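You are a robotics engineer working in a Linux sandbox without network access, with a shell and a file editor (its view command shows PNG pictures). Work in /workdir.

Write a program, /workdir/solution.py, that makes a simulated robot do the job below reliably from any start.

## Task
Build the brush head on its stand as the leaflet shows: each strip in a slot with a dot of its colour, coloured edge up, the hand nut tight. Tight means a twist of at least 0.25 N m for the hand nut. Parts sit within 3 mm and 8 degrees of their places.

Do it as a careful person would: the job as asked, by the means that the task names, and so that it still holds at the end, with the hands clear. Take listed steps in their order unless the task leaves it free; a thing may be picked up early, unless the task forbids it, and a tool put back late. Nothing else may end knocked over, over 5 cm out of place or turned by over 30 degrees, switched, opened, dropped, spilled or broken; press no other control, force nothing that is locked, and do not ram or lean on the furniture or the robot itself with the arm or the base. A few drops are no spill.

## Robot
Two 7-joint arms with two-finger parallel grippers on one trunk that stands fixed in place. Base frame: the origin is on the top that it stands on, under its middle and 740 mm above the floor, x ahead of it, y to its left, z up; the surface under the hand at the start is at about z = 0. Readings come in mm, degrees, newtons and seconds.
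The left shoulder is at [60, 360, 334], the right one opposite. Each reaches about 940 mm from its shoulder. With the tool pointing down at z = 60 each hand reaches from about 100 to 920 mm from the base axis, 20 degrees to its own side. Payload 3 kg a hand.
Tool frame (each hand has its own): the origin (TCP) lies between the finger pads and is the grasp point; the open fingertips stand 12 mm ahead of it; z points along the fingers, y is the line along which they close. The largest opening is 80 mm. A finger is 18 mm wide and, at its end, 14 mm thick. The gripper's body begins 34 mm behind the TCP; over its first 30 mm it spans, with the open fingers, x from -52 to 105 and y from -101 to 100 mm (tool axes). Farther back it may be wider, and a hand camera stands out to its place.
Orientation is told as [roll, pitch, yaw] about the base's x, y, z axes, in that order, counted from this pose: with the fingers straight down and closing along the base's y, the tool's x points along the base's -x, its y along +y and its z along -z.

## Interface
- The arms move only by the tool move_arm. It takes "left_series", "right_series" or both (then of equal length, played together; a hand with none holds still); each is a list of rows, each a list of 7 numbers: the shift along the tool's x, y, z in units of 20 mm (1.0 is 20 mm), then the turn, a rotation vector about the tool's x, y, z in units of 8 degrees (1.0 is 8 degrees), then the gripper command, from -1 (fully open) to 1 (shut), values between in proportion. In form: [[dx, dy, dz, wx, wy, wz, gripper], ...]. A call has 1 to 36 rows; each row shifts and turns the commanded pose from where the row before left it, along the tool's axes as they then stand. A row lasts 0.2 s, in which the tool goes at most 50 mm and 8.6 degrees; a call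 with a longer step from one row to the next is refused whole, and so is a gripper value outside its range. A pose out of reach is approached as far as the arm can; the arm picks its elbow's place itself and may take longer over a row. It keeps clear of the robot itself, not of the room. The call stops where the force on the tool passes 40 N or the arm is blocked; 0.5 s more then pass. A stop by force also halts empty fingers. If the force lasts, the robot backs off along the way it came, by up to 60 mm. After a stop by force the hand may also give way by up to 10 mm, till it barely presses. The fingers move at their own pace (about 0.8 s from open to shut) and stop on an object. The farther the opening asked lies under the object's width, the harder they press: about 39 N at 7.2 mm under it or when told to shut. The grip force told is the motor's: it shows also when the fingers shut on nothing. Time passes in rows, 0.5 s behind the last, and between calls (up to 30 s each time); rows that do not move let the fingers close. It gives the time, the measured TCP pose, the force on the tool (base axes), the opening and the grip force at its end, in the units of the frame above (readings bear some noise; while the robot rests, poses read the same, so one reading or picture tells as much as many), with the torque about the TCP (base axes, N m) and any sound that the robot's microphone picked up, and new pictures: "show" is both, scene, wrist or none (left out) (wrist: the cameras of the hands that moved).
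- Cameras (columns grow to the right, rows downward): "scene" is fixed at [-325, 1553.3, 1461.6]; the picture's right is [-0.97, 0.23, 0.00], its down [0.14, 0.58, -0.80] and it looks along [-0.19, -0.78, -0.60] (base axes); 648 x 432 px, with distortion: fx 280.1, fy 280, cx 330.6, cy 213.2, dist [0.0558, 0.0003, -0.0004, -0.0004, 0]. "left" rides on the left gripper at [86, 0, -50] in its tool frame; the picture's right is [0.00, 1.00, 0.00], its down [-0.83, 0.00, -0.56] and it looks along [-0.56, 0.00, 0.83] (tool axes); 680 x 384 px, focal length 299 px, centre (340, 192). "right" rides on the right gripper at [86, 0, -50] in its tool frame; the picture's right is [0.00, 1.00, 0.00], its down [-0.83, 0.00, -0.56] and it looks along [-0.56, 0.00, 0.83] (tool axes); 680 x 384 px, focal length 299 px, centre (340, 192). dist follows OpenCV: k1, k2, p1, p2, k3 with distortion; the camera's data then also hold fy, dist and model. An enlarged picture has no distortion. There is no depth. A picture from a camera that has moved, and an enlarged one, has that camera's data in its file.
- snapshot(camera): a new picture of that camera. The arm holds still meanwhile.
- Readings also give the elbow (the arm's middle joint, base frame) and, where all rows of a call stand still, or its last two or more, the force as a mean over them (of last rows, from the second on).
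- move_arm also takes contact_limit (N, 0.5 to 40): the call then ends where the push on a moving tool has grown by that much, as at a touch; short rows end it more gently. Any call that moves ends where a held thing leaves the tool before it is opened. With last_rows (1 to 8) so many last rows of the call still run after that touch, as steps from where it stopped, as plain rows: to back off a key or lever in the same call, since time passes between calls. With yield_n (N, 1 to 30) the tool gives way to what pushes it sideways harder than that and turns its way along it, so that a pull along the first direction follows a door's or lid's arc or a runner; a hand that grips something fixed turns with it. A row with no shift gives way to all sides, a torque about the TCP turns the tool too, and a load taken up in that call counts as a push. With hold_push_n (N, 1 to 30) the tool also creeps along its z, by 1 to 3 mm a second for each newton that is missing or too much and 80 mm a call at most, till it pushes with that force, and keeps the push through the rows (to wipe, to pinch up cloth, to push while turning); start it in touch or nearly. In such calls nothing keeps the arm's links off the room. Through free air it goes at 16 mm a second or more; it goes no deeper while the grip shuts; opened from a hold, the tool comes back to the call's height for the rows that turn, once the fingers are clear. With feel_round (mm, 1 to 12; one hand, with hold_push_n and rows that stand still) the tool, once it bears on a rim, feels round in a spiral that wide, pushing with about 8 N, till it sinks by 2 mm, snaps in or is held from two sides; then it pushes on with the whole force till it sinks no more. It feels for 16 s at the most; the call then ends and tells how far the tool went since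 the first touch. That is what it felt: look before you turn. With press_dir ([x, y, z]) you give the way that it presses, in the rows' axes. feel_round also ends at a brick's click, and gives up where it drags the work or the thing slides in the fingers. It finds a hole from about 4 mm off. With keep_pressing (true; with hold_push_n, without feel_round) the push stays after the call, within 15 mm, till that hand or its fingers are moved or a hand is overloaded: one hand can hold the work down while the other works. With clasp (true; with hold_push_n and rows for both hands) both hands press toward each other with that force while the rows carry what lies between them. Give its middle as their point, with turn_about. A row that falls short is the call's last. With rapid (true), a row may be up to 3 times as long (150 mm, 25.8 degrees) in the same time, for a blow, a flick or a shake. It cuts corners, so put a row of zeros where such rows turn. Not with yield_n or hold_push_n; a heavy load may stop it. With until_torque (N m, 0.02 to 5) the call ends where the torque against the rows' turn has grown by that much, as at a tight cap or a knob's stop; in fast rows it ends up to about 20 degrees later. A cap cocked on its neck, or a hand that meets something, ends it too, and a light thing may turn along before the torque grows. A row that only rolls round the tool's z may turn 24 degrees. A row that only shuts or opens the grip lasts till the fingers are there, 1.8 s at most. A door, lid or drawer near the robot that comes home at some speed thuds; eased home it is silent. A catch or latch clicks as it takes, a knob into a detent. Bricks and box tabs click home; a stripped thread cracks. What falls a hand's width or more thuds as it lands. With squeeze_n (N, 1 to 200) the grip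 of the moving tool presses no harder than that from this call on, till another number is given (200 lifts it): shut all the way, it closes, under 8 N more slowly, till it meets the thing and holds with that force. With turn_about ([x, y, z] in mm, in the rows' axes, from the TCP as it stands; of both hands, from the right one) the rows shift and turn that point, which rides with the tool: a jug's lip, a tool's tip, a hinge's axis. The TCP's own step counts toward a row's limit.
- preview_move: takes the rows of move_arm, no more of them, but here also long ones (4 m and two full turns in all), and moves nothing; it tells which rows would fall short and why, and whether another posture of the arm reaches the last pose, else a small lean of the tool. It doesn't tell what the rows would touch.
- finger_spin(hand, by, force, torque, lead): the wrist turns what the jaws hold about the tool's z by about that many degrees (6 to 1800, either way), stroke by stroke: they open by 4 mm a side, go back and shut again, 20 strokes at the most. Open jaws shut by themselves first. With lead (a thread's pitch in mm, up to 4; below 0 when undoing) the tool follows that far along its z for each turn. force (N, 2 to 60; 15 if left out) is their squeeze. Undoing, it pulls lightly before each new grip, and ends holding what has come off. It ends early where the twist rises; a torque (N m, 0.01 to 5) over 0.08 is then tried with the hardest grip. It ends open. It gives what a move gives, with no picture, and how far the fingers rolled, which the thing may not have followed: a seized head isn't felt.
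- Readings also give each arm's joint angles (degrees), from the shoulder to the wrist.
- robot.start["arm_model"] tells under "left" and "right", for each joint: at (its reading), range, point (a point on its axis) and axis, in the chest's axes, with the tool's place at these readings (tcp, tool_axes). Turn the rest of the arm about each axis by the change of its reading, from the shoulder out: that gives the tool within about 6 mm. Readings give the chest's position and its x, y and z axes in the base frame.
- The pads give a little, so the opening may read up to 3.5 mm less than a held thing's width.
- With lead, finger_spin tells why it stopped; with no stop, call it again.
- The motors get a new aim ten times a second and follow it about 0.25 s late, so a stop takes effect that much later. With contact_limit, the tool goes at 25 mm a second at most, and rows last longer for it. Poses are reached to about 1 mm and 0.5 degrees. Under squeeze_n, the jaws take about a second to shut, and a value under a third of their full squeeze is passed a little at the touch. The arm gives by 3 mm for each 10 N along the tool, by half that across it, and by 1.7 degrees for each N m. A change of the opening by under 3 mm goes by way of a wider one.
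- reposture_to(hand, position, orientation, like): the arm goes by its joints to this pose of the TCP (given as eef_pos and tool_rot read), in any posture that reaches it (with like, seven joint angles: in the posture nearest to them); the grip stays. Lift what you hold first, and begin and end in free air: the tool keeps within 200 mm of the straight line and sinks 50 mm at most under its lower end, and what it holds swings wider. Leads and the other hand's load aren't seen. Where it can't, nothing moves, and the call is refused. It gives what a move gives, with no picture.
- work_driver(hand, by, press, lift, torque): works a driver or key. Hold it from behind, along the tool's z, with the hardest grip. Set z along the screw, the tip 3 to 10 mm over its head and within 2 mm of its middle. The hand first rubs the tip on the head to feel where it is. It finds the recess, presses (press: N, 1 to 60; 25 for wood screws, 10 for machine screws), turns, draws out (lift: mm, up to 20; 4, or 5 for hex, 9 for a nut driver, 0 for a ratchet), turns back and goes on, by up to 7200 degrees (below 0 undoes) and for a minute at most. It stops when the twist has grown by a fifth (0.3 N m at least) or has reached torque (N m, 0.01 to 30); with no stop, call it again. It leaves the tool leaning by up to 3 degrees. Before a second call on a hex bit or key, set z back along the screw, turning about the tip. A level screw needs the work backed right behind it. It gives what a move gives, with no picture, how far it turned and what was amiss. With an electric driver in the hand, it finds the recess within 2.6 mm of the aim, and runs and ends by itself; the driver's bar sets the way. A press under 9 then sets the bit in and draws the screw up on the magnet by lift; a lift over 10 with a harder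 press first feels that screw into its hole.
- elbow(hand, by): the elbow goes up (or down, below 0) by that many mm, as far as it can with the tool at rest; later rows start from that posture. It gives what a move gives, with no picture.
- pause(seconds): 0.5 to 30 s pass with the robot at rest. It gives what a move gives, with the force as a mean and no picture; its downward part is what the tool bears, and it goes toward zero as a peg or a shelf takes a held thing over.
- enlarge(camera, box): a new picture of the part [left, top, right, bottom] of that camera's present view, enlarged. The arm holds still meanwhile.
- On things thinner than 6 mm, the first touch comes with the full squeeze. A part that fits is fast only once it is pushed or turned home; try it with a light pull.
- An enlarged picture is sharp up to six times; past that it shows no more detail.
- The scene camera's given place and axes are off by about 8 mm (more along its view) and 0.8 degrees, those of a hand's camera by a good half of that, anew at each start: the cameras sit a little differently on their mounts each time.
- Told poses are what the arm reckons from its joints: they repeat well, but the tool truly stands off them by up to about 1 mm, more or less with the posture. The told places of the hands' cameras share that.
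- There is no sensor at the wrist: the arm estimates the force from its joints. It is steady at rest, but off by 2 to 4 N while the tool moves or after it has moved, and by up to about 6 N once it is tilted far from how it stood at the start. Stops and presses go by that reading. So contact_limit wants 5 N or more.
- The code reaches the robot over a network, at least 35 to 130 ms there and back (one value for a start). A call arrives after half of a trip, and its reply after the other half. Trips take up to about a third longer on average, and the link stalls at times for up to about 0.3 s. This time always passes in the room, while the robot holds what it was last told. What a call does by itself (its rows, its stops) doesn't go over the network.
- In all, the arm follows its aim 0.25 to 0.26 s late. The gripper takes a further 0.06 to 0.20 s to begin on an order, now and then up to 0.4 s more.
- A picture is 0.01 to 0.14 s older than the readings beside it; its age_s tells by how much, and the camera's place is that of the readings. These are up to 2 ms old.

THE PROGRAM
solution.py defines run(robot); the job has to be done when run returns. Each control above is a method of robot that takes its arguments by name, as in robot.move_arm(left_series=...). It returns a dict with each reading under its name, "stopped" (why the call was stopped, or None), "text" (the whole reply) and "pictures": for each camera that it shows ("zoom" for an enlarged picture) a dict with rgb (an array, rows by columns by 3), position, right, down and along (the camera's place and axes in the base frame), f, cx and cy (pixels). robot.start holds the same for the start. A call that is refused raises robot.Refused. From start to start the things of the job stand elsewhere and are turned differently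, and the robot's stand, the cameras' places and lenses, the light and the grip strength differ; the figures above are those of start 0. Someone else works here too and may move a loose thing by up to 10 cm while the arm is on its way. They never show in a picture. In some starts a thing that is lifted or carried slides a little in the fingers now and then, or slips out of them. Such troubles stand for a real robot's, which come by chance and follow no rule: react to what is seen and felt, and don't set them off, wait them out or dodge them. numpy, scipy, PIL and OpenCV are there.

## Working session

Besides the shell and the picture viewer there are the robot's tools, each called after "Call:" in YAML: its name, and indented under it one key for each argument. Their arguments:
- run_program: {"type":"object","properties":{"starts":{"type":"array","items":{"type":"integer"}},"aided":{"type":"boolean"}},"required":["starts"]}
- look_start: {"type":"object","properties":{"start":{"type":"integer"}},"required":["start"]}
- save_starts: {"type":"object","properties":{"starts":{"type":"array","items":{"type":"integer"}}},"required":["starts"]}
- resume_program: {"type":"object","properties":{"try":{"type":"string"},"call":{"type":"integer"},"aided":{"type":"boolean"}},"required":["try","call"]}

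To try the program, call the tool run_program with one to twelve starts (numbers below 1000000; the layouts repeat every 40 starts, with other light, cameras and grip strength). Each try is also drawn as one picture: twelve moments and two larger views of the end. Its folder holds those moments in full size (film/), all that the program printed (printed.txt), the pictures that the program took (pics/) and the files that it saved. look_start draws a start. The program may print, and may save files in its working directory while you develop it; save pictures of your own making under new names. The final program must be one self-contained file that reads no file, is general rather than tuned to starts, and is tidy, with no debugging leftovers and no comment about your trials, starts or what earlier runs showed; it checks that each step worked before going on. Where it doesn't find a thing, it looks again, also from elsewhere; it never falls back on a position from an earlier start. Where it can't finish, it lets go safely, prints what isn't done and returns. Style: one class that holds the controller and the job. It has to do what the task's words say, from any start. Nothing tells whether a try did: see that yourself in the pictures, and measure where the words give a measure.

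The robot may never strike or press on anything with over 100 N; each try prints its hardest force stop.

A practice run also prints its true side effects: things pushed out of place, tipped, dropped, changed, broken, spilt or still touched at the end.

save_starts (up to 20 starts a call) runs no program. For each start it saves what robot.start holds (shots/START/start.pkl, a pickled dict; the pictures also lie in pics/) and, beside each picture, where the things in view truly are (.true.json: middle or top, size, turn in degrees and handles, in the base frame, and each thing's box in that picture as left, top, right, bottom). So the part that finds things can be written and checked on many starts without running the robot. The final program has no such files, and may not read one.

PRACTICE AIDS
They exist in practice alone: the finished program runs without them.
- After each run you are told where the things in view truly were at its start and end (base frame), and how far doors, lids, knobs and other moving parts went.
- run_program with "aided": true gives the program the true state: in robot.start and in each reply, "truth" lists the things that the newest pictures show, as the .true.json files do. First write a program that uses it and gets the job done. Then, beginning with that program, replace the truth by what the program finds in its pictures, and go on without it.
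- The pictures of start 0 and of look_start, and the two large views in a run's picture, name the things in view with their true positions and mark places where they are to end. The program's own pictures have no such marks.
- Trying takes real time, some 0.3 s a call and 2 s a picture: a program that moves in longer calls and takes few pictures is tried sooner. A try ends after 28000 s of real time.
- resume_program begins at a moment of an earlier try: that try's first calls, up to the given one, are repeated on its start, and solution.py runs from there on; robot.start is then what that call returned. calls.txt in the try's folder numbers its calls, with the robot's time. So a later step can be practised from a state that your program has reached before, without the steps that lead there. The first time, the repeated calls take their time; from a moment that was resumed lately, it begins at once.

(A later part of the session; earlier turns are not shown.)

```bash
cd /workdir; cat src/50_find.py
```

```text
    # ------------------------------------------------------------------ recognising things

    @staticmethod
    def hues(colours):
        """Redness, blueness and brightness on a log scale, where a colour cast is only an offset."""
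        red, green, blue = np.moveaxis(np.log(np.maximum(colours, 0) + 6), -1, 0)
        return np.stack([red - green, blue - green, (red + green + blue) / 3], -1)

    def learn_wood(self, shot):
        """Takes the bench's colour in a wide picture as that camera's reference."""
        hues = self.hues(shot.image[::4, ::4]).reshape(-1, 3)
        wooden = hues[np.hypot(hues[:, 0] - 0.14, hues[:, 1] + 0.38) < 0.2]
        if len(wooden) > 500 or shot.hand not in self.wood:
            self.wood[shot.hand] = np.median(wooden if len(wooden) else hues, 0)

    def colours(self, shot, points):
        """The picture's colours at the points; negative outside it."""
        pixels = self.project(shot, points.reshape(-1, 3)).astype(np.float32).reshape(len(points), -1, 2)
        colours = cv2.remap(shot.image, pixels[..., 0], pixels[..., 1], cv2.INTER_LINEAR, borderValue=(-1, -1, -1))
        return colours.reshape(points.shape)

    def tint(self, shot, kind, points):
        """How much the picture has the colour of this kind of thing at the points, from 0 to 1; 0 outside it."""
        return self.tint_of(shot, kind, self.colours(shot, points))

    def tint_of(self, shot, kind, colours):
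        red, blue, light = np.moveaxis(self.hues(colours) - self.wood[shot.hand], -1, 0)
        grey = ramp(blue, 0.03, 0.13) * ramp(red, 0.04, -0.01) * ramp(blue, 0.46, 0.36)
        tints = {"red": lambda: ramp(red, 0.05, 0.35) * ramp(blue, -0.12, 0.0),
                 "blue": lambda: ramp(red, -0.16, -0.27) * ramp(blue, 0.38, 0.52),
                 "stand": lambda: ramp(red, -0.1, -0.16) * ramp(blue, 0.25, 0.32) * ramp(blue, 0.56, 0.46) * ramp(light, 0.1, -0.1),
                 "ring": lambda: grey * ramp(red, -0.19, -0.14) * ramp(light, 0.05, -0.25),
                 "holder": lambda: ramp(light, -0.25, -0.6) * ramp(red, 0.25, 0.1) * ramp(blue, 0.55, 0.45),
                 "flange": lambda: ramp(blue, -0.08, -0.25) * ramp(red, 0.3, 0.22),
                 "nut": lambda: ramp(red, 0.17, 0.3) * ramp(blue, 0.03, -0.05),
                 "dot": lambda: ramp(red, 0.0, 0.15) * ramp(blue, 0.02, 0.09),
                 "wood": lambda: ramp(np.abs(red), 0.16, 0.1) * ramp(np.abs(blue), 0.18, 0.1),
                 "hub": lambda: grey, "washer": lambda: grey * ramp(light, -0.5, -0.3),
                 "leaflet": lambda: grey * ramp(light, -0.3, 0.0)}
        return (tints[kind]() * (colours[..., 1] >= 0)).astype(np.float32)

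    @staticmethod
    def level_grid(height):
        """Points over the bench, GRID mm apart."""
        x, y = np.meshgrid(np.arange(20, 720, GRID), np.arange(-800, 1000, GRID), indexing="ij")
        return np.stack([x, y, np.full_like(x, height)], -1)

    @staticmethod
    def ring_mean(values, inner, outer):
        """The mean of a map over the ring between two radii round each of its points."""
        steps = np.arange(-(outer // GRID), outer // GRID + 1) * GRID
        radii = np.hypot(*np.meshgrid(steps, steps))
        kernel = ((radii >= inner) & (radii <= outer)).astype(np.float32)
        return cv2.filter2D(values, -1, kernel / kernel.sum(), borderType=cv2.BORDER_CONSTANT)

    @staticmethod
    def peaks(values, least, apart, most):
        """The cells of a map's local maxima, highest first."""
        size = int(apart / GRID) * 2 + 1
        smooth = cv2.GaussianBlur(values, (0, 0), 1.5)
        cells = np.argwhere((smooth >= cv2.dilate(smooth, np.ones((size, size)))) & (smooth > least))
        return [tuple(cell) for cell in cells[np.argsort(-smooth[tuple(cells.T)])][:most]]

    def spot_kit(self, shot):
        """The likeliest pose of the stand, as a dark square between the two rows of strips, with its score."""
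        grid = self.level_grid(BOARD_TOP + PLATE)
        slate = self.tint(shot, "stand", grid)
        square = self.ring_mean(slate, 28, 68) - 0.7 * self.ring_mean(slate, 92, 104)
        along = np.stack(np.meshgrid(np.arange(-55, 95, 3.0), np.arange(-20, 21, 5.0), [STRIP[2]]), -1).reshape(-1, 3)
        best = (0.0, None)
        for cell in self.peaks(square, 0.25, 40, 6):
            for yaw in np.arange(0, 360, 3.0):
                pose = shift(*grid[cell][:2], BOARD_TOP) @ turn(Z, yaw)
                rows = [self.tint(shot, colour, apply(pose, along + side * 160 * Y)).mean() for colour, side in zip(COLOURS, (1, -1))]
                around = self.tint(shot, "stand", apply(pose, self.loop(self.polygon(57, 4) + PLATE * Z, Z, 10)[:, :3])).mean()
                score = square[cell] * around * np.prod(np.minimum(rows, 0.25) / 0.25) ** 0.5
                best = max(best, (score, pose), key=lambda entry: entry[0])
        return best

    def spot_leaflet(self, shots):
        """The pose of the middle of the leaflet's lower edge, which shows as a white line behind the board."""
        across, along = np.arange(125, 260, 1.5), np.arange(-330, 331, 6.0)
        line = np.stack(np.meshgrid(across, along, [1.0], indexing="ij"), -1)[:, :, 0]
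        best = (0.0, None)
        for yaw in np.arange(-10, 10.1, 1.0):
            frame = self.board @ shift(190) @ turn(Z, yaw) @ shift(-190)
            points = apply(frame, line)
            white = np.sort([self.tint(shot, "leaflet", points) for shot in shots], 0)[-3:].mean(0)
            step = white[3:] - np.maximum.accumulate(white, 0)[:-3]
            score = cv2.blur(np.maximum(step, 0), (70, 1), borderType=cv2.BORDER_CONSTANT)
            i, k = np.unravel_index(score.argmax(), score.shape)
            best = max(best, (score[i, k], frame @ shift(across[i] + 2.25, along[k])), key=lambda entry: entry[0])
        return best[1] if best[0] > 0.3 else None

    def unexplained(self, shot, points):
        """Which points show in the picture neither on a known part nor on the leaflet, the fingers or the trunk's foot."""
        solids = self.things() + self.finger_solids(shot) + [self.solid(shift(-60, 0, 15), 0, 0, 15, 95)]
        if self.leaflet is not None:
            solids.append(self.solid(self.leaflet @ turn(Y, 27) @ shift(z=155), 0, 216, 150))
        mask = np.ones(shot.image.shape[:2], np.float32)
        for solid in solids:
            corners = self.surface_points(solid, 1.5)
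            corners = corners[apply(inv(self.camera(shot)), corners)[:, 2] > 20]
            if len(corners):
                cv2.fillConvexPoly(mask, cv2.convexHull(self.project(shot, corners).astype(np.int32)), 0)
        pixels = self.project(shot, points.reshape(-1, 3)).astype(np.float32).reshape(len(points), -1, 2)
        return cv2.remap(mask, pixels[..., 0], pixels[..., 1], cv2.INTER_NEAREST)

    def seed_map(self, shot, kind, grid):
        """Where the picture has the colour and the size of an unknown part of this kind; a strip also shows by its holder."""
        unknown = self.unexplained(shot, grid)
        tint = self.tint(shot, kind, grid) * unknown
        if kind in COLOURS:
            holder = self.ring_mean(self.tint(shot, "ring", grid) * unknown, 0, 16)
            on_bench = ramp(self.ring_mean(self.tint(shot, "wood", grid), 30, 50), 0.05, 0.25)
            return np.maximum(np.abs(self.ring_mean(tint, 0, 22)) ** 0.5, 0.8 * holder * on_bench)
        if kind == "hub":
            dots = self.ring_mean(self.tint(shot, "dot", grid), 9, 17)
            return (0.25 + 0.75 * ramp(dots, 0, 0.16) * ramp(dots, 0.5, 0.35)) * ramp(self.ring_mean(tint, 0, 26), 0.1, 0.6)
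        radius = ROUND[kind][0]
        return self.ring_mean(tint, radius / 3, radius) - 0.7 * self.ring_mean(tint, radius + 8, radius + 14)

    def candidates(self, kind, shots, on_head):
        """Places where the wide pictures agree that an unknown part of this kind could lie, likeliest first."""
        height = {"hub": 56.0, "washer": 20.0, "red": 30.0, "blue": 30.0}.get(kind, 14.0)
        grid = self.level_grid(self.stand.pose[2, 3] + SHOULDER - 8 if on_head else height)
        feet = grid * [1, 1, 0] + Z
        ahead, aside, _ = np.moveaxis(apply(inv(self.board), feet), -1, 0)
        free = self.gap(feet, self.body() + [self.leaflet_solid()]) > (17 if kind == "hub" else -12)
        free &= self.gap(feet, [self.plate()]) < 25 if on_head else (ahead < 265) & (np.abs(aside) < 520)
        maps = [self.seed_map(shot, kind, grid) * free for shot in shots]
        cells = self.peaks(np.max(maps, 0), 0.2, 16, 60)
        if not cells:
            return []
        rows, columns = np.array(cells).T
        screens = self.body() + self.things() + [self.leaflet_solid()] * (self.leaflet is not None and not on_head)
        seen = np.array([self.in_view(shot, grid[rows, columns], screens) for shot in shots])
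        scores = np.array([cv2.dilate(one, np.ones((11, 11)))[rows, columns] for one in maps])
        rating = (scores * seen).sum(0) / (seen.sum(0) + 0.5)
        return [(rating[i], grid[cells[i]] - 22 * Z * (kind == "hub")) for i in np.flatnonzero(rating > 0.12)]

    def edge_maps(self, shot, point, half):
        """The picture on a grid of 1 mm round the point, and for eight directions how clearly an edge lies across them."""
        scale = shot.f / apply(inv(self.camera(shot)), point[None])[0, 2]
        middle = self.project(shot, point)[0]
        smooth = cv2.GaussianBlur(shot.image, (0, 0), 0.45 * scale) if scale > 1.5 else shot.image
        to_picture = np.column_stack([scale * np.eye(2), middle - scale * half])
        patch = cv2.warpAffine(smooth, to_picture, (2 * half + 1,) * 2, borderMode=cv2.BORDER_REPLICATE,
                               flags=cv2.INTER_LINEAR | cv2.WARP_INVERSE_MAP)
        dx, dy = (cv2.Sobel(np.log(25 + patch), -1, *order) / 8 for order in ((1, 0), (0, 1)))
        even, odd, total = (dx * dx - dy * dy).sum(2), 2 * (dx * dy).sum(2), (dx * dx + dy * dy).sum(2)
        maps = [np.maximum(even * np.cos(angle) + odd * np.sin(angle), 0) / (total + 0.006)
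                for angle in np.arange(8) * np.pi / 4]
        return patch, [cv2.GaussianBlur(one.astype(np.float32), (0, 0), 0.7) for one in maps], middle, scale

    def paint(self, shot, kind, pose):
        """Points on the visible faces of a part: those in the colour of its kind, and those on a strip's dark holder."""
        sight = unit((inv(pose) @ self.camera(shot))[:3, 3])
        if kind in COLOURS:
            _, y, z = np.sign(sight) * STRIP / 2
            lines = [(y, height) for height in (-20, -7, 7, 20)] * int(abs(sight[1]) > 0.2)
            lines += [(across, z) for across in (-2, 2)] * int(abs(sight[2]) > 0.2 or not lines)
            holder = [[x, *line] for line in lines for x in (-27, -24, -14, -11.5)[:4 if line[1] < z or z < 0 else 2]]
            return [apply(pose, np.array(points, float))
                    for points in ([[x, *line] for x in (-6, 2, 10, 18, 26) for line in lines], holder)]
        radius, height = ROUND[kind]
        face = self.polygon((radius + BORE[kind]) / 2, 16) + np.sign(sight[2]) * height / 2 * Z
        side = np.outer([-0.3, 0, 0.3], height * Z) + radius * unit(sight * [1, 1, 0])
        return [apply(pose, face if abs(sight[2]) > 0.3 else side)]

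    def rank_poses(self, shot, kind, poses, slack):
        """Shifts each pose across the view, by slack mm at most, onto the picture's edges and colours; best first."""
        half = (130 if kind == "stand" else 75) + slack
        patch, maps, middle, scale = self.edge_maps(shot, np.mean(poses, 0)[:3, 3], half)
        tints = [] if kind in ("stand", "hub") else [
            np.maximum(self.tint_of(shot, kind, patch), 0.35 * (kind in COLOURS)), self.tint_of(shot, "holder", patch)]
        windows = np.lib.stride_tricks.sliding_window_view(np.array(maps + tints), (2 * slack + 1,) * 2, (1, 2))

        def mean_at(layers, pixels):
            cells = np.clip(np.round((pixels - middle) / scale).astype(int) + half - slack, 0, windows.shape[1] - 1)
            return windows[layers, cells[:, 1], cells[:, 0]].mean(0)

        camera, ranked = self.camera(shot), []
        for pose in poses:
            rows = self.facing(shot, kind, pose)
            pixels, normals, _ = self.trace(shot, pose, rows[::1 + len(rows) // 160])
            scores = mean_at(np.round(np.arctan2(normals[:, 1], normals[:, 0]) * 8 / np.pi).astype(int) % 8, pixels)
            for layer, points in enumerate(self.paint(shot, kind, pose) if tints else (), 8):
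                scores *= 0.4 + mean_at(layer, self.project(shot, points))
            down, right = np.array(np.unravel_index(scores.argmax(), scores.shape)) - slack
            ranked.append((scores.max() * len(rows) ** 0.2, shift(*camera[:3, :3] @ [right, down, 0]) @ pose))
        return sorted(ranked, key=lambda entry: -entry[0])

    def floor_at(self, point):
        """The height of the bench, the board, the washer's post, the stand's plate or the head under the point."""
        floors = self.ground() + [self.post()] + [solid for part in self.built for solid in self.part_solids(part.kind, part.pose)]
        tops = [(solid.pose[2, 3] + solid.half[2], solid) for solid in floors]
        return max(top for top, solid in tops if top < max(point[2], 31) and (
            self.gap(np.array([[*point[:2], top - 1]]), [solid])[0] < (25 if top > 100 else 0)))

    def resting_turns(self, kind):
        """The ways in which a part can be turned when it lies or leans somewhere."""
        if kind in COLOURS:
            leans = [(pitch, roll) for pitch in (0, 20, -20, 42, -42) for roll in (0, 14, -14, 32, -32, 52, -52, 72, -72, 90)]
            return [turn(Z, heading) @ turn(Y, pitch) @ turn(X, roll)
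                    for pitch, roll in leans + [(90, 0), (-90, 0)] for heading in range(0, 360, 10 if pitch else 8)]
        return [turn(Z, heading) @ turn(Y, tilt) @ turn(Z, spin) for tilt in range(0, 181 if kind == "nut" else 91, 15)
                for heading in np.linspace(0, 360, max(1, round(24 * np.sin(np.radians(tilt)))), endpoint=False)
                for spin in {"hub": range(0, 45, 9), "nut": range(0, 45, 15)}.get(kind, [0])]

    @staticmethod
    def drop_of(kind, pose):
        """How far the lowest point of a part lies under its middle."""
        if kind in COLOURS:
            return np.abs(pose[2, :3]) @ STRIP / 2
        return ROUND[kind][0] * np.hypot(*pose[2, :2]) + ROUND[kind][1] / 2 * abs(pose[2, 2])

    def is_known(self, kind, pose):
        return any(part.kind == kind and part is not self.held and np.linalg.norm(part.pose[:3, 3] - pose[:3, 3]) < 7
                   for part in self.loose + self.built)

    def merit(self, part):
        """How convincing the fit of a new part is, by how much of its outline was looked for and how much was found."""
        return part.seen ** 0.5 * (part.share - 0.5) * (not self.is_known(part.kind, part.pose))

    def best_fits(self, shot, kind, poses, slack, sigma):
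        """Refines and fits the few distinct poses that lie best on the picture; best first."""
        ranked = [(score * (1.12 if np.abs(pose[2, :3]).max() > 0.999 else 1.0), pose)
                  for score, pose in self.rank_poses(shot, kind, poses, slack) if not self.is_known(kind, pose)]
        axes, spins = (slice(0, 3), (0, 4, -4)) if kind in COLOURS else (slice(2, 3), (0,))
        tweaks = [turn(np.array([x, y, z]), 1) for x in (0, 6, -6) for y in (0, 6, -6) for z in spins]
        fits, tried = [estimate(poses[0], sigma, kind)], []
        for _, pose in sorted(ranked, key=lambda entry: -entry[0])[:80]:
            if len(tried) < 8 and all((pose[:3, axes] * other[:3, axes]).sum(0).min() < 0.975 for other in tried):
                tried.append(pose)
                fits.append(estimate(self.rank_poses(shot, kind, pose @ tweaks, 3)[0][1], sigma, kind))
                self.fit([shot], fits[-1:], (3, 2, 1.2, 0.7))
        return sorted(fits, key=self.merit, reverse=True)

    def guesses(self, shot, kind, point):
        """The ways in which a part of this kind could lie toward the point, going by one picture; best first."""
        pixel, floor, poses = self.project(shot, point), self.floor_at(point), []
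        for pose in self.resting_turns(kind):
            rest = floor if np.abs(pose[2, :3]).max() > 0.99 or kind in COLOURS else max(0.0, floor - BOARD_TOP / 2)
            poses.append(shift(*self.cast(shot, pixel, rest + self.drop_of(kind, pose))[0]) @ pose)
        parts = self.best_fits(shot, kind, poses, 28 if kind in COLOURS else 22, (6, 6, 6, 12, 12, 12))[:6]
        for part in parts:
            self.turn_right_way(shot, part)
            self.fit([shot], [part], (1.5, 1.0, 0.7))
        return parts

    def cross_check(self, shots, shot, guess):
        """A guess from one picture, slid along its line of sight till it suits another, and then fitted to all."""
        other, wobbles = next(other for other in reversed(shots) if other is not shot), [one.wobble for one in shots]
        for wobble in wobbles:
            wobble.pose = wobble.prior
        sight = unit(guess.pose[:3, 3] - self.camera(shot)[:3, 3])
        poses = [shift(*sight * depth) @ guess.pose for depth in range(-30, 31, 2)]
        part = estimate(self.rank_poses(other, guess.kind, poses, 1)[0][1], (4, 4, 4, 10, 10, 10), guess.kind)
        for reaches in ((3, 2), (2, 1.2, 0.7)):
            for one in shots:
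                self.turn_right_way(one, part)
            self.fit(shots, [part], reaches, wobbles)
        return part

    def turn_right_way(self, shot, part):
        """Settles what the outline leaves open: which way up a part is, the turn of the hub's dots, a strip's colour."""
        _, side, facing = unit((inv(part.pose) @ self.camera(shot))[:3, 3])
        flipped = False
        if part.kind in COLOURS:
            flipped = self.strip_is_flipped(shot, part, side, facing)
        elif part.kind == "hub":
            flipped = abs(facing) > 0.35 and (abs(self.dot_contrast(shot, part.pose)) > 0.35) != (facing > 0)
        elif part.kind != "nut":
            flipped = part.pose[2, 2] < 0
        if flipped:
            part.pose = part.prior = part.pose @ turn(X, 180)
        if part.kind == "hub" and (facing > 0) != flipped and self.dot_contrast(shot, part.pose) < 0:
            part.pose = part.prior = part.pose @ turn(Z, 45)
        if part.kind in COLOURS:
            part.kind = max(COLOURS, key=lambda colour: self.likeness(shot, colour, part.pose) + 0.4 * (colour == part.kind))

    def strip_is_flipped(self, shot, part, side, facing):
        """Whether the picture shows a strip's coloured face or coloured edge where its pose has the plain one."""
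        screens = self.things([part]) + self.racks()
        face = apply(part.pose, np.array([[x, np.sign(side) * STRIP[1] / 2, z] for x in (-4, 6, 16, 24) for z in (-18, -6, 6, 18)]))
        face = face[self.in_view(shot, face, screens)]
        if abs(side) > 0.6 and len(face) > 5:
            return (max(self.tint(shot, colour, face).mean() for colour in COLOURS) > 0.35) != (side < 0)
        edge = apply(part.pose, np.array([[x, y, np.sign(facing) * STRIP[2] / 2] for x in (-25.5, -13) for y in (-1.5, 1.5)]))
        if abs(facing) < 0.2 or not self.in_view(shot, edge, screens).all():
            return False
        hues = self.hues(self.colours(shot, edge))
        contrast = np.linalg.norm(hues[:2, :2].mean(0) - hues[2:, :2].mean(0))
        return contrast < 0.18 if facing > 0 else contrast > 0.3

    def dot_contrast(self, shot, pose):
        """How much redder the dots on the hub's x and y axes are than those between them, on its visible face."""
        face = ROUND["hub"][1] / 2 * np.sign((inv(pose) @ self.camera(shot))[2, 3])
        dots = np.array([(pose @ turn(Z, angle) @ shift(DOT_RADIUS, 0, face))[:3, 3] for angle in range(0, 360, 45)])
        hues = self.hues(self.colours(shot, dots))
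        return (hues[::2] - hues[1::2]).mean(0) @ [1, -1, 0]

    def lay_flat(self, shots, part):
        """Sets a part that nearly rests on a face flat on its floor, if the pictures bear that out."""
        up = 2 if part.kind in ROUND else np.abs(part.pose[2, :3]).argmax()
        axis, floor = part.pose[:3, up] * np.sign(part.pose[2, up]), self.floor_at(part.pose[:3, 3])
        tilt = np.degrees(np.arccos(min(axis[2], 1.0)))
        level = turn(unit(np.cross(axis, Z)), tilt) @ shift(*-part.pose[:3, 3]) @ part.pose
        height = floor + self.drop_of(part.kind, level)
        if tilt < 11 and abs(height - part.pose[2, 3]) < 3:
            sigma = np.where(np.arange(3) == up, [[0.3], [8]], [[4], [0.1]]).ravel()
            sigma[3] = 3 if part.kind in COLOURS and up == 2 else sigma[3]
            flat = estimate(shift(*part.pose[:2, 3], height) @ level, sigma, part.kind)
            self.fit(shots, [flat], (2, 1.2, 0.7), [shot.wobble for shot in shots if len(shots) > 1])
            if flat.share > part.share - 0.1:
                part.pose = flat.pose

    def is_seen(self, shots, part, least):
        """Whether at least this share of a fitted part's outline was found, with the right colour in it."""
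        sideways = part.kind == "hub" and part.pose[2, 2] < 0.5
        likeness = max(self.likeness(shot, part.kind, part.pose) for shot in shots)
        return part.seen >= 30 and part.share > least and (sideways or likeness > (0.3 if part.share < 0.85 else 0.1))

    def likeness(self, shot, kind, pose):
        """How well the visible faces of a part in this pose have the colour of its kind."""
        if kind == "hub":
            return abs(self.dot_contrast(shot, pose))
        points, *holder = self.paint(shot, kind, pose)
        if holder:
            _, y, z = apply(inv(pose), points).T
            points = points[(y < -4) | (z > 24)]
            if not len(points):
                return self.tint(shot, "holder", holder[0]).mean()
        return self.tint(shot, kind, points).mean()

    def sees(self, hand, point):
        """Whether the hand's camera now looks down at the point from near enough."""
        shot = Record(hand=hand, image=np.empty(self.frame), told=self.tcp(hand) @ self.mount[hand], tool=self.tcp(hand),
                      wobble=estimate(np.eye(4), WOBBLE), f=self.focal, centre=np.array(self.frame[::-1]) / 2,
                      opening=self.now[hand + "_opening"])
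        sight = self.camera(shot)[:3, 3] - point
        around = point + np.vstack([self.polygon(40, 8), 30 * Z])
        return np.linalg.norm(sight) < 380 and unit(sight)[2] > 0.88 and self.in_view(shot, around, self.things(self.loose)).all()

    def examine(self, kind, point, patience=2):
        """Looks closely at the point from two or three sides; adds and gives the new part of this kind that lies there.

        Patience is the number of pictures after which it gives up if they show nothing of the kind.
        """
        shots, guesses, part = [], [], None
        while len(shots) < 2 or (len(shots) < 3 and part.share < 0.8):
            hand = next((hand for hand in HANDS if not shots and hand not in self.parked and self.sees(hand, point)), None)
            hand = hand or self.go_see(point, shots)
            if hand is None:
                break
            shots.append(self.close_shot(hand, point, 66 if kind in COLOURS else 55))
            guesses += [(shots[-1], guess) for guess in self.guesses(shots[-1], kind, point)]
            part = max((self.cross_check(shots, *entry) if len(shots) > 1 else entry[1] for entry in guesses), key=self.merit)
            if self.is_seen(shots, part, 0.52) and self.merit(part) > 0:
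                point = part.pose[:3, 3]
            elif len(shots) >= patience:
                return None
        if not (shots and self.is_seen(shots, part, 0.6)):
            return None
        self.lay_flat(shots, part)
        mounted = [solid for other in self.built if other.kind in COLOURS for solid in self.part_solids(other.kind, other.pose)]
        if self.gap(self.part_points(kind, part.pose), mounted + self.ground()).min() < -3.5 and part.share < 0.85:
            return None
        self.loose = [other for other in self.loose if np.linalg.norm(other.pose[:3, 3] - part.pose[:3, 3]) > 7] + [part]
        return part

    def look_at_neighbours(self, part):
        """Measures the parts again that a fallen part may have pushed."""
        for other in list(self.loose):
            if other is not part and np.linalg.norm(other.pose[:3, 3] - part.pose[:3, 3]) < 65:
                self.forget(other)
                if not self.examine(other.kind, other.pose[:3, 3]):
                    self.loose.append(other)

    def loose_parts(self, kind):
        return [part for part in self.loose if part.kind == kind]

    def look_for(self, kind, shots, count, examined):
        """Examines the likeliest new places in the pictures till count loose parts of the kind are known."""
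        places = self.candidates(kind, shots, False) + (self.candidates(kind, shots, True) if len(self.built) > 2 else [])
        before = len(examined)
        for rating, point in sorted(places, key=lambda place: -place[0]):
            if len(self.loose_parts(kind)) >= count or len(examined) >= before + 4:
                break
            if self.gap(point[None], self.things())[0] > 0 and all(np.linalg.norm(point - other) > 18 for other in examined):
                examined.append(point)
                self.examine(kind, point, 1 + (rating > 0.3))
        return len(self.loose_parts(kind)) >= count

    def wide_look(self, hands, target, distance, slant=0.0, yaw=0.0):
        """A wide picture of the target in a list, which is empty if no hand gets there."""
        hand = self.go_look(hands, np.asarray(target, float), distance, slant, yaw)
        if hand is None:
            return []
        shot = self.wide_shot(hand)
        self.learn_wood(shot)
        return [shot]

    def search(self, kind, count, near):
        """Looks round the point, then over the whole bench, till count loose parts of the kind are known."""
        places = [(25, 0), (-60, 200), (-60, -200), (-150, 0), (110, 0), (40, 330), (40, -330), (-170, 250), (-170, -250)]
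        places = apply(self.board, np.array([[x, y, 0.0] for x, y in places]))
        views = [(near * [1, 1, 0], *view) for view in ((400, 0, 0), (330, 20, 70), (330, 20, -70))]
        shots, examined = [], []
        for view in views + [(place, 380, 0, 0) for place in places] + [(place, 330, 25, 70) for place in places]:
            shots = shots[-3:] + self.wide_look(HANDS, *view)
            if shots and self.look_for(kind, shots, count, examined):
                self.look_at_neighbours(self.loose[-1])
                return True
        return False
```

```bash
cd /workdir; cat src/60_grasp.py
```

```text
    # ------------------------------------------------------------------ planning grips

    @staticmethod
    def pinch_line(kind, in_hand):
        """The line of a part, in its own axes, that the pads turn onto their closing line."""
        closing = in_hand[1, :3]
        if kind in COLOURS or abs(closing[2]) > 0.7:
            return np.sign(closing) * np.eye(3)[np.abs(closing).argmax()]
        return unit(closing * [1, 1, 0])

    def width_in(self, kind, in_hand):
        """The width of a part between the fingers."""
        line = self.pinch_line(kind, in_hand)
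        if kind in COLOURS:
            return np.abs(line) @ STRIP
        return ROUND[kind][1] if line[2] else 37.0 if kind == "nut" else 2 * ROUND[kind][0]

    def settled(self, kind, in_hand):
        """The pose that a part takes once the pads have squared and centred it."""
        pose = in_hand @ turn(np.cross(self.pinch_line(kind, in_hand), in_hand[1, :3]), np.degrees(1))
        pose[1, 3] = 0.0
        return pose

    def stances(self, part):
        """The ways to pinch a part: frames with y on the closing line and z upward.

        With each come half the height and half the width of the patch on which the pads can take hold.
        """
        kind, pose = part.kind, part.pose
        if kind in COLOURS:
            turns = [turn(angles, 1) for angles in Rotation.create_group("O").as_rotvec(degrees=True)]
            found = [(pose @ shift(2 * abs(one[1, 1])) @ one, np.abs(one[:3, 2]) @ STRIP / 2,
                      max(np.abs(one[:3, 0]) @ STRIP / 2 - 10, 2)) for one in turns]
        else:
            radius, height = ROUND[kind]
            uphill = pose @ turn(Z, np.degrees(np.arctan2(pose[2, 1], pose[2, 0])) * (tilt_of(pose) > 1))
            spins = [pose @ turn(Z, spin) for spin in range(0, 360, 45)] if kind == "nut" else [
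                uphill @ turn(Z, spin) for spin in range(0, 360, 15)]
            found = [(frame @ turn(Y, 90 * k), *((0, height / 2) if k % 2 else (height / 2, radius / 3)))
                     for frame in spins for k in range(4)]
            found += [(uphill @ turn(Y, 90) @ turn(Z, spin), radius, radius / 3) for spin in (90, -90)]
        return [stance for stance in found if stance[0][2, 2] > 0.6]

    def grips(self, part, stances, pitches, rolls=(0,), short=0.0):
        """Tool poses that pinch a part near its top, or so many mm short of it, in the stances; each with a cost."""
        pad, grips = self.box_points((-9, 0, -10), (9, 0, 12), 2), []
        for pitch, roll, (rank, overlap) in product(pitches, rolls, enumerate(OVERLAPS[part.kind])):
            reach = 12 * np.cos(np.radians(pitch)) + 9 * abs(np.sin(np.radians(pitch)))
            hold = shift(short * np.sign(pitch), 0, reach - overlap) @ turn(Y, pitch) @ turn(X, roll) @ DOWN
            aside, _, up = apply(hold, pad).T
            for frame, half_height, half_width in stances:
                lean = 180 - tilt_of(frame @ hold)
                if lean < MOST_LEAN + 8 and np.abs(aside[up < -1]).min() < half_width:
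                    grips.append((frame @ shift(z=half_height) @ hold,
                                  0.2 * abs(pitch) + 0.12 * lean + 1.2 * abs(roll) + 2.5 * rank + 0.3 * short))
        return grips

    def plan_pick(self, hand, part, grips):
        """Ways to a grip: down from the carrying height to a pose with a view of the part, and on along the fingers."""
        paths, costs = [], []
        for tool, cost in grips:
            view = tool @ shift(z=-75)
            lift = max(CARRY_HEIGHT - view[2, 3], 1.0)
            starts = [shift(z=lift) @ view] + [view @ shift(z=lift / tool[2, 2])] * int(tool[2, 2] > -0.98)
            paths += [[start, view, tool] for start in starts]
            costs += [cost] * len(starts)
        if not paths:
            return []
        opening = min(self.width_in(part.kind, inv(grips[0][0]) @ part.pose) + 13, 80)
        ways = self.plan(hand, paths, costs, opening, part, 2)
        for way in ways:
            way.opening, way.in_hand = opening, inv(way.path[-1]) @ part.pose
        return ways

    def seats(self, kind):
        """The poses in which the next part of this kind may end on the stand."""
        if kind in COLOURS:
            hub = next(part for part in self.built if part.kind == "hub")
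            slots = [hub.pose @ turn(Z, 90 * k + 45 * COLOURS.index(kind)) @ shift(SLOT_RADIUS, 0, -0.25) for k in range(4)]
            return [slot for slot in slots if all(np.linalg.norm(slot[:3, 3] - part.pose[:3, 3]) > 15 for part in self.built)]
        below = COLLAR + sum(ROUND[part.kind][1] for part in self.built if part.kind in ROUND)
        return [self.stand.pose @ shift(z=below + ROUND[kind][1] / 2) @ turn(Z, yaw)
                for yaw in range(0, 360, 90 if kind == "hub" else 30)]

    def release_pose(self, kind, seat, in_hand):
        """The tool's pose when the part is as far down toward its seat as the hand can take it."""
        tool = seat @ inv(in_hand)
        if kind in COLOURS:
            return tool
        if kind == "nut":
            return shift(z=4) @ tool
        fingertips = apply(tool, self.finger_points(0))[:, 2].min()
        return shift(z=max(self.stand.pose[2, 3] + TIP - 30.5 - tool[2, 3], seat[2, 3] - ROUND[kind][1] / 2 + 2.5 - fingertips, 1)) @ tool

    def mount_path(self, kind, seat, in_hand):
        """The poses from which the hand looks at the stand, hovers over the seat, and lets go."""
        last = self.release_pose(kind, seat, in_hand)
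        tip = self.stand.pose[2, 3] + TIP
        lowest = self.part_points(kind, last @ in_hand)[:, 2].min()
        over = shift(z=max(tip + (28 if kind in COLOURS else 45) - lowest, tip + 72 - last[2, 3])) @ last
        eye = (over @ self.mount["left"])[:3, 3]
        target = self.stand.pose[:3, 3] + (SHOULDER - 22 if kind in COLOURS else TIP) * Z
        sight = over[:3, :3] @ np.array([-np.sin(np.radians(22)), 0, np.cos(np.radians(22))])
        return [shift(*(target - eye - sight * (target - eye)[2] / sight[2])) @ over, over, last]

    def plan_mount(self, hand, kind, in_hand):
        """Ways to the stand with the part in the hand, the cramped near slots first; a way's index is that of its seat."""
        if 180 - tilt_of(in_hand) > MOST_PITCH[kind]:
            return []
        seats = self.seats(kind)
        paths, depths = [self.mount_path(kind, seat, in_hand) for seat in seats], np.array(seats)[:, 0, 3]
        return self.plan(hand, paths, 0.2 * (depths - depths.min()), self.width_in(kind, in_hand) + 6, enough=2)

    def plan_fetch(self, part):
        """Ways to pick the part up with a grip that also serves to mount it."""
        strip, ways = part.kind in COLOURS, []
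        stances = [stance for stance in self.stances(part) if stance[0][:3, 2] @ part.pose[:3, 2] > 0.9]
        groups = [(stances, 0.0)]
        if strip:
            groups = [([stance for stance in stances if side * stance[0][:3, 0] @ part.pose[:3, 0] > 0.9], 3.0 - 3 * side) for side in (1, -1)]
        for pitch in (0, 6, -6, 12, -12, 20, -20, 32, -32):
            for stances, penalty in groups:
                if abs(pitch) > MOST_PITCH[part.kind] - 3 or (ways and min(way.cost for way in ways) < 0.3 * abs(pitch) + penalty + 14):
                    continue
                for hand in HANDS:
                    picks = self.plan_pick(hand, part, self.grips(part, stances, [pitch], (0, 5, -5, 10, -10) if strip else (0,)))
                    mounts = picks and self.plan_mount(hand, part.kind, self.settled(part.kind, picks[0].in_hand))
                    for way in picks if mounts else ():
                        way.cost += penalty + mounts[0].cost
                        ways.append(way)
        return sorted(ways, key=lambda way: way.cost)

    @staticmethod
    def awkwardness(kind, up):
        """A cost for the further grips that a part needs when it rests with this direction of its own upward."""
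        if kind in COLOURS:
            return (22, 40, 0 if up[2] > 0 else 60)[np.abs(up).argmax()]
        return 22 if abs(up[2]) < 0.7 else 44 * (up[2] < 0 and kind in ("hub", "nut"))

    def rests(self, kind, in_hand):
        """The ways to put a part down at the origin: the tool's pose, the pose that the part falls into, and a cost."""
        line = self.pinch_line(kind, in_hand)
        across = np.cross(line, X if line[2] else Z)
        hand = np.vstack([self.finger_points(0), self.palm_points() + 1.5 * Z])
        rests = []
        for up in (across, -across, np.cross(line, across), np.cross(across, line)):
            if kind in COLOURS:
                spare = 15 if up[1] else 4
            else:
                spare = 42 if line[2] or (up[2] and kind != "hub") else 20 * abs(up[2])
            x, _, z = in_hand[:3, :3] @ up
            pitch = np.degrees(np.arctan2(x, -z))
            for lean in np.unique(np.array([-1, -0.7, -0.35, 0, 0.35, 0.7, 1] if spare > 15 else [-1, 0, 1]) * spare):
                if abs(wrap(pitch + lean)) <= MOST_LEAN:
                    tool, rest = turn(Y, pitch + lean) @ DOWN, turn(Y, pitch) @ DOWN @ in_hand
                    tool = shift(*-(tool @ in_hand)[:3, 3]) @ shift(z=0.3 + self.drop_of(kind, tool @ in_hand)) @ tool
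                    rest[:3, 3] = self.drop_of(kind, rest) * Z
                    fall = max(1.6 - apply(tool, hand)[:, 2].min(), 0)
                    if fall < (2 if spare == 4 else 10):
                        rests.append((shift(z=fall) @ tool, rest, self.awkwardness(kind, up) + fall
                                      + abs(lean) * (1.5 if spare == 4 else 0.35) + 0.1 * abs(wrap(pitch + lean))))
        return rests

    def free_spots(self, part):
        """Level places on the board or before it where there is room to grip the part, with their costs."""
        places = [(x, y, height) for x, height in ((-88, BOARD_TOP), (-175, 0)) for y in range(-240, 241, 30)]
        spots = apply(self.board, np.array(places + [(x, y, BOARD_TOP) for x in (-40, 0, 40) for y in (-244, 244)], float))
        room = self.gap(spots + 4 * Z, self.fixtures() + self.things([part]) + [self.plate()] + self.body())
        room -= 38 if part.kind in COLOURS else ROUND[part.kind][0]
        away = np.array([np.linalg.norm(spots[:, :2] - self.arm[hand].shoulder[:2], axis=1) for hand in HANDS])
        handy = [(away[i] > 310) & (away[i] < 700) & (away[1 - i] > 235) for i, hand in enumerate(HANDS) if hand in self.builders]
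        good = np.any(handy, 0) & (room > 8) & (np.linalg.norm(spots[:, :2] - self.stand.pose[:2, 3], axis=1) > 135)
        return [(spot, 0.3 * max(40 - gap, 0) + BOARD_TOP - spot[2]) for spot, gap in zip(spots[good], room[good])]

    def plan_set_down(self, hand, part, in_hand, enough=1):
        """Ways to put a part on a free spot; each tells how the part will rest there."""
        options, spots = [], self.free_spots(part)
        for (tool, rest, price), yaw in product(self.rests(part.kind, in_hand), range(0, 360, 30)):
            last = turn(Z, yaw) @ tool
            near, lift = shift(z=55) @ last, CARRY_HEIGHT - 55 - last[2, 3]
            for start in [shift(z=lift) @ near] + [near @ shift(z=lift / last[2, 2])] * int(last[2, 2] > -0.98):
                options += [(shift(*spot) @ np.array([start, near, last]), cost + price, shift(*spot) @ turn(Z, yaw) @ rest)
                            for spot, cost in spots]
        if not options:
            return []
        paths, costs, rests = zip(*options)
        ways = self.plan(hand, paths, costs, min(self.width_in(part.kind, in_hand) + 11, 80), part, enough)
        for way in ways:
            way.rest = rests[way.index]
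        return ways

    def plan_shift(self, part, worst=np.inf):
        """Ways to pick the part up with any grip from which it can be set down for less than the worst cost."""
        kind, ways, prices = part.kind, [], {}
        rolls = (0, 8, -8) if kind in COLOURS + ("ring",) else (0,)
        pitches = [side * pitch for pitch in (0, 15, 27, 38, 46, 52) for side in (1, -1)][1:]
        for short in (0, 6, 11, 15, 18):
            groups = {}
            for tool, cost in self.grips(part, self.stances(part), pitches[short > 0:], rolls, short):
                in_hand = self.settled(kind, inv(tool) @ part.pose)
                key = (*np.round(in_hand[:3, 3]), *np.round(10 * in_hand[:3, 2 * (kind in ROUND):3]).ravel())
                if key not in prices:
                    prices[key] = min((price for _, _, price in self.rests(kind, in_hand)), default=np.inf)
                if prices[key] < worst:
                    groups.setdefault(self.width_in(kind, in_hand), []).append((tool, cost + prices[key]))
            for way in (way for grips in groups.values() for hand in HANDS for way in self.plan_pick(hand, part, grips)):
                for put in self.plan_set_down(way.hand, part, self.settled(kind, way.in_hand)):
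                    worst = min(worst, self.awkwardness(kind, put.rest[2, :3]) + 18)
                    way.cost += put.cost
                    ways.append(way)
            if ways and worst < 20:
                break
        return sorted(ways, key=lambda way: way.cost)

    def outlook(self, kind, rest):
        """The cost of fetching a part that rests so, or at least of turning it further toward upright."""
        part = estimate(rest, np.ones(6), kind)
        ways = self.plan_fetch(part) or self.plan_shift(part, self.awkwardness(kind, rest[2, :3]))
        return ways[0].cost if ways else 200.0

    def choose_set_down(self, part):
        """The way to put the held part down that is best together with the grip after it, or None."""
        tried = []
        for way in self.plan_set_down(part.hand, part, part.in_hand, 24):
            if tried and (len(tried) == 8 or way.cost + 20 > min(other.cost for other in tried)):
                break
            if not any(np.allclose(way.rest, other.rest, atol=0.1) for other in tried):
                way.cost += self.outlook(part.kind, way.rest)
                tried.append(way)
        return min(tried, key=lambda way: way.cost, default=None)

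    def pulls(self, part):
        """The best few level shifts that are open to a part, each with a cost by how many grips it then allows."""
        points, middle = self.part_points(part.kind, part.pose), part.pose[:3, 3]
        solids = self.fixtures() + self.things([part]) + self.ground()
        deepest = min(self.gap(points, solids).min(), 0) - 2
        grips = self.grips(part, self.stances(part), (0, 15, -15, 27, -27, 46, -46))
        tools = np.array([tool for tool, _ in grips[::1 + len(grips) // 120]])
        opening = min(self.width_in(part.kind, shift() if part.kind in ROUND else turn(Z, 90)) + 13, 80)
        pulls = []
        for length, heading in product((22, 50, 90, 140, 200), range(0, 360, 15)):
            pull = length * (self.board @ turn(Z, heading))[:3, 0]
            if self.on_bench(middle + pull) and self.gap(points + np.linspace(0, 1, 20)[:, None, None] * pull, solids).min() > deepest:
                count = np.isfinite(self.hand_cost(shift(*pull) @ tools, opening, part)).sum()
                pulls.append((pull, 0.06 * length - 10 * np.log(0.1 + count)))
        return sorted(pulls, key=lambda entry: entry[1])[:8]

    def plan_drag(self, part):
        """Ways to press one fingertip on a part that allows no grip, and to slide it to where there is more room."""
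        if part.kind in COLOURS:
            up = np.abs(part.pose[2, :3]).argmax()
            spots = np.insert(list(product((-0.6, 0, 0.6), repeat=2)), up, np.sign(part.pose[2, up]), 1) * STRIP / 2
        else:
            spots = self.polygon((ROUND[part.kind][0] + 9) / 2, 8) + np.sign(part.pose[2, 2]) * ROUND[part.kind][1] / 2 * Z
        tools, costs = [], []
        for spot, pitch, yaw, side in product(spots, (0, 20, -20, 32, -32), range(0, 360, 15), (47, -47)):
            tool = turn(Z, yaw) @ turn(Y, pitch) @ DOWN
            tools.append(shift(*apply(part.pose, spot[None])[0] - tool[:3, :3] @ [-9 * np.sign(pitch), side, 12]) @ tool)
            costs.append(0.2 * abs(pitch) + 0.2 * np.linalg.norm(spot))
        free = np.flatnonzero(np.isfinite(self.hand_cost(np.array(tools), 80, part)))
        options = [([shift(z=CARRY_HEIGHT - tools[i][2, 3]) @ tools[i], shift(z=12) @ tools[i], tools[i], shift(*pull) @ tools[i]],
                    costs[i] + cost) for pull, cost in self.pulls(part) for i in free]
        ways = [way for hand in HANDS if options for way in self.plan(hand, *zip(*options), 80, part, 1)]
        return sorted(ways, key=lambda way: way.cost)

    # ------------------------------------------------------------------ handling parts

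    def forget(self, part):
        self.loose = [other for other in self.loose if other is not part]
        self.last_seen = part.pose[:3, 3]

    def look_again(self, hand, part):
        """Measures a loose part from close by, taking its height as known; tells whether it still lies as it did."""
        before, fits = part.pose, []
        shot = self.close_shot(hand, before[:3, 3], 50 if part.kind in COLOURS + ("hub",) else 42)
        self.forget(part)
        for pose, reaches in ((before, (1.5, 1.0, 0.7)), (self.rank_poses(shot, part.kind, [before], 8)[0][1], (2.5, 1.5, 1.0, 0.7))):
            fits.append(estimate(pose, (2, 2, 2, 3, 3, 4), part.kind))
            self.fit([shot], fits[-1:], reaches)
        fresh = fits[1] if fits[1].share > fits[0].share + 0.05 else fits[0]
        unmoved = np.linalg.norm(fresh.pose[:3, 3] - before[:3, 3]) < 3
        if not self.is_seen([shot], fresh, 0.5 if unmoved else 0.75) or abs(fresh.pose[2, 3] - before[2, 3]) > 5:
            return False
        fresh.pose[:3, 3] = self.cast(shot, self.project(shot, fresh.pose[:3, 3]), before[2, 3])[0]
        self.lay_flat([shot], fresh)
        self.turn_right_way(shot, fresh)
        part.kind, part.pose = fresh.kind, fresh.pose
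        self.loose.append(part)
        return True

    def holds(self):
        """Whether a part is still between the fingers; if it has gone, it is taken to be somewhere below."""
        part = self.held
        if part is None:
            return False
        if "thud" in self.now["text"]:
            self.settle(part.hand)
        if abs(self.now[part.hand + "_opening"] - self.width_in(part.kind, part.in_hand) + 1) < 5.5:
            return True
        part.pose, self.held = self.tcp(part.hand) @ part.in_hand, None
        self.forget(part)
        self.set_jaws(part.hand, min(self.width_in(part.kind, part.in_hand) + 11, 80))
        return False

    def corrected_grip(self, part, way, planned):
        """The planned grip moved to where the part now shows, or None if the grip needs a new plan."""
        moved = part.pose[:3, 3] - planned[:3, 3]
        axis, was = part.pose[:3, 2], planned[:3, 2]
        if part.kind in ("ring", "flange", "washer"):
            axis = axis * np.sign(axis @ was)
        grip = shift(*moved) @ way.path[-1]
        if part.kind in COLOURS + ("nut",):
            grip = part.pose @ inv(way.in_hand)
        swivel = Rotation.from_matrix((inv(way.path[-1]) @ grip)[:3, :3]).magnitude()
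        if np.linalg.norm(moved) > 8 or axis @ was < 0.992 or swivel > 0.15:
            return None
        options = [shift(z=lift) @ grip for lift in (0, 0.5, 1, 1.5, 2)]
        return next((option for option in options if np.isfinite(self.hand_cost(option, way.opening, part, 1.0))), None)

    def pick(self, part, way):
        """Follows a planned way to the part and lifts it; tells whether the part is in the hand."""
        hand, planned = way.hand, part.pose
        self.set_jaws(hand, way.opening)
        if not (self.enter(way) and self.move(hand, way.path[1])):
            return False
        self.settle(hand)
        grip = self.corrected_grip(part, way, planned) if self.look_again(hand, part) else None
        if grip is None:
            return False
        near = grip @ shift(z=-(24 + OVERLAPS[part.kind][0]))
        if self.move(hand, near, 20) and self.home_in(hand, grip, 4, contact_limit=10):
            part.hand, part.in_hand = hand, self.settled(part.kind, inv(self.tcp(hand)) @ part.pose)
            if part.kind == "nut" and np.linalg.norm(part.pose[:2, 3] - self.stand.pose[:2, 3]) < 6:
                self.spin(hand, -1, 2 * TIGHT)
            self.set_jaws(hand, 0)
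            self.held, lifted = part, shift(z=36) @ self.aim[hand]
            lifted = lifted if self.in_reach(hand, [lifted]) else self.aim[hand] @ shift(z=-45)
            if self.holds() and self.move(hand, lifted, 5, contact_limit=16):
                self.rise(hand)
                return self.holds()
            if self.holds():
                self.let_go()
        if any(part is other for other in self.loose):
            self.setbacks.append((hand, way.path[-1]))
        self.move(hand, self.aim[hand] @ shift(z=-40), 12)
        return False

    def look_in_hand(self):
        """Measures how the part sits between the fingers; tells whether that worked."""
        part, hand = self.held, self.held.hand
        tool = self.tcp(hand)
        shot = self.close_shot(hand, (tool @ part.in_hand)[:3, 3], {"hub": 44, "red": 42, "blue": 42, "flange": 30}.get(part.kind, 26))
        fresh = estimate(tool @ part.in_hand, (2, 2, 2, 4, 4, 4), part.kind)
        self.fit([shot], [fresh], (2.5, 1.5, 0.8, 0.5))
        if fresh.share < 0.85:
            poses = [tool @ shift(z=depth) @ turn(Y, pitch) @ part.in_hand @ turn(Z, spin)
                     for depth in (-4, 0, 4, 8) for pitch in range(-40, 41, 8)
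                     for spin in {"hub": (-9, 0, 9), "nut": (-15, 0, 15)}.get(part.kind, [0])]
            other = self.best_fits(shot, part.kind, poses, 8, (3, 3, 3, 6, 6, 6))[0]
            fresh = other if other.seen ** 0.5 * (other.share - 0.52) > fresh.seen ** 0.5 * (fresh.share - 0.5) else fresh
        if fresh.share < 0.5 or fresh.seen < 22:
            return False
        if part.kind in COLOURS + ("hub",) and fresh.share > 0.75:
            self.turn_right_way(shot, fresh)
        part.kind, part.in_hand = fresh.kind, inv(tool) @ fresh.pose
        return True

    def let_go(self):
        """Opens the fingers and notes where the part was left."""
        part, self.held = self.held, None
        part.pose = self.tcp(part.hand) @ part.in_hand
        self.forget(part)
        self.set_jaws(part.hand, self.width_in(part.kind, part.in_hand) + (7 if part.kind in COLOURS else 11))

    def set_down(self):
        """Puts the part in the hand on a free spot and looks how it lies there."""
        part, hand = self.held, self.held.hand
        for attempt in range(8):
            way = self.choose_set_down(part) if self.holds() else None
            if way is None:
                break
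            if not (self.enter(way) and self.move(hand, way.path[1], 25) and self.holds()):
                continue
            start, near, last = way.path
            self.settle(hand)
            before = part.in_hand
            if self.holds() and self.look_in_hand() and part.in_hand[:3, 2] @ before[:3, 2] < 0.995 and attempt < 4:
                continue
            if self.move(hand, shift(z=16) @ last, 10, contact_limit=8):
                self.move(hand, last, 2, contact_limit=6)
            if self.holds() and (self.tcp(hand)[2, 3] < last[2, 3] + 9 or attempt == 7):
                self.let_go()
                self.setbacks.append((hand, last))
                self.move(hand, self.aim[hand] @ shift(z=-35), 8)
                self.move(hand, start)
                self.examine(part.kind, part.pose[:3, 3])
                return
            self.setbacks += [(hand, last @ turn(Z, yaw)) for yaw in range(0, 360, 30)]
            self.move(hand, near, 15)
        if self.holds():
            raise RuntimeError(f"found no place to put the {NAMES[part.kind]} down")

    def drag(self, part, way):
        """Slides a part along the planned way with a fingertip, and looks where it has got to."""
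        hand, (start, over, touch, end) = way.hand, way.path
        self.set_jaws(hand, 80)
        if not (self.enter(way) and self.move(hand, over, 25)):
            return
        self.home_in(hand, shift(z=-5) @ touch, 2, contact_limit=5)
        pull = end[:3, 3] - touch[:3, 3]
        self.move(hand, shift(*pull) @ self.aim[hand], 5, hold_push_n=7, press_dir=(-touch[2, :3]).tolist())
        self.aim[hand][:3, 3] = self.tcp(hand)[:3, 3]
        self.move(hand, shift(*pull) @ start, 20)
        self.setbacks.append((hand, touch))
        self.forget(part)
        self.examine(part.kind, part.pose[:3, 3] + pull)

    def shift_part(self, part):
        """Brings a part that lies awkwardly to a place where it lies better."""
        ways = self.plan_shift(part)
        if ways:
            if self.pick(part, ways[0]):
                self.look_in_hand()
                self.set_down()
            return
        ways = self.plan_drag(part)
        if ways:
            self.drag(part, ways[0])
        else:
            self.forget(part)
```

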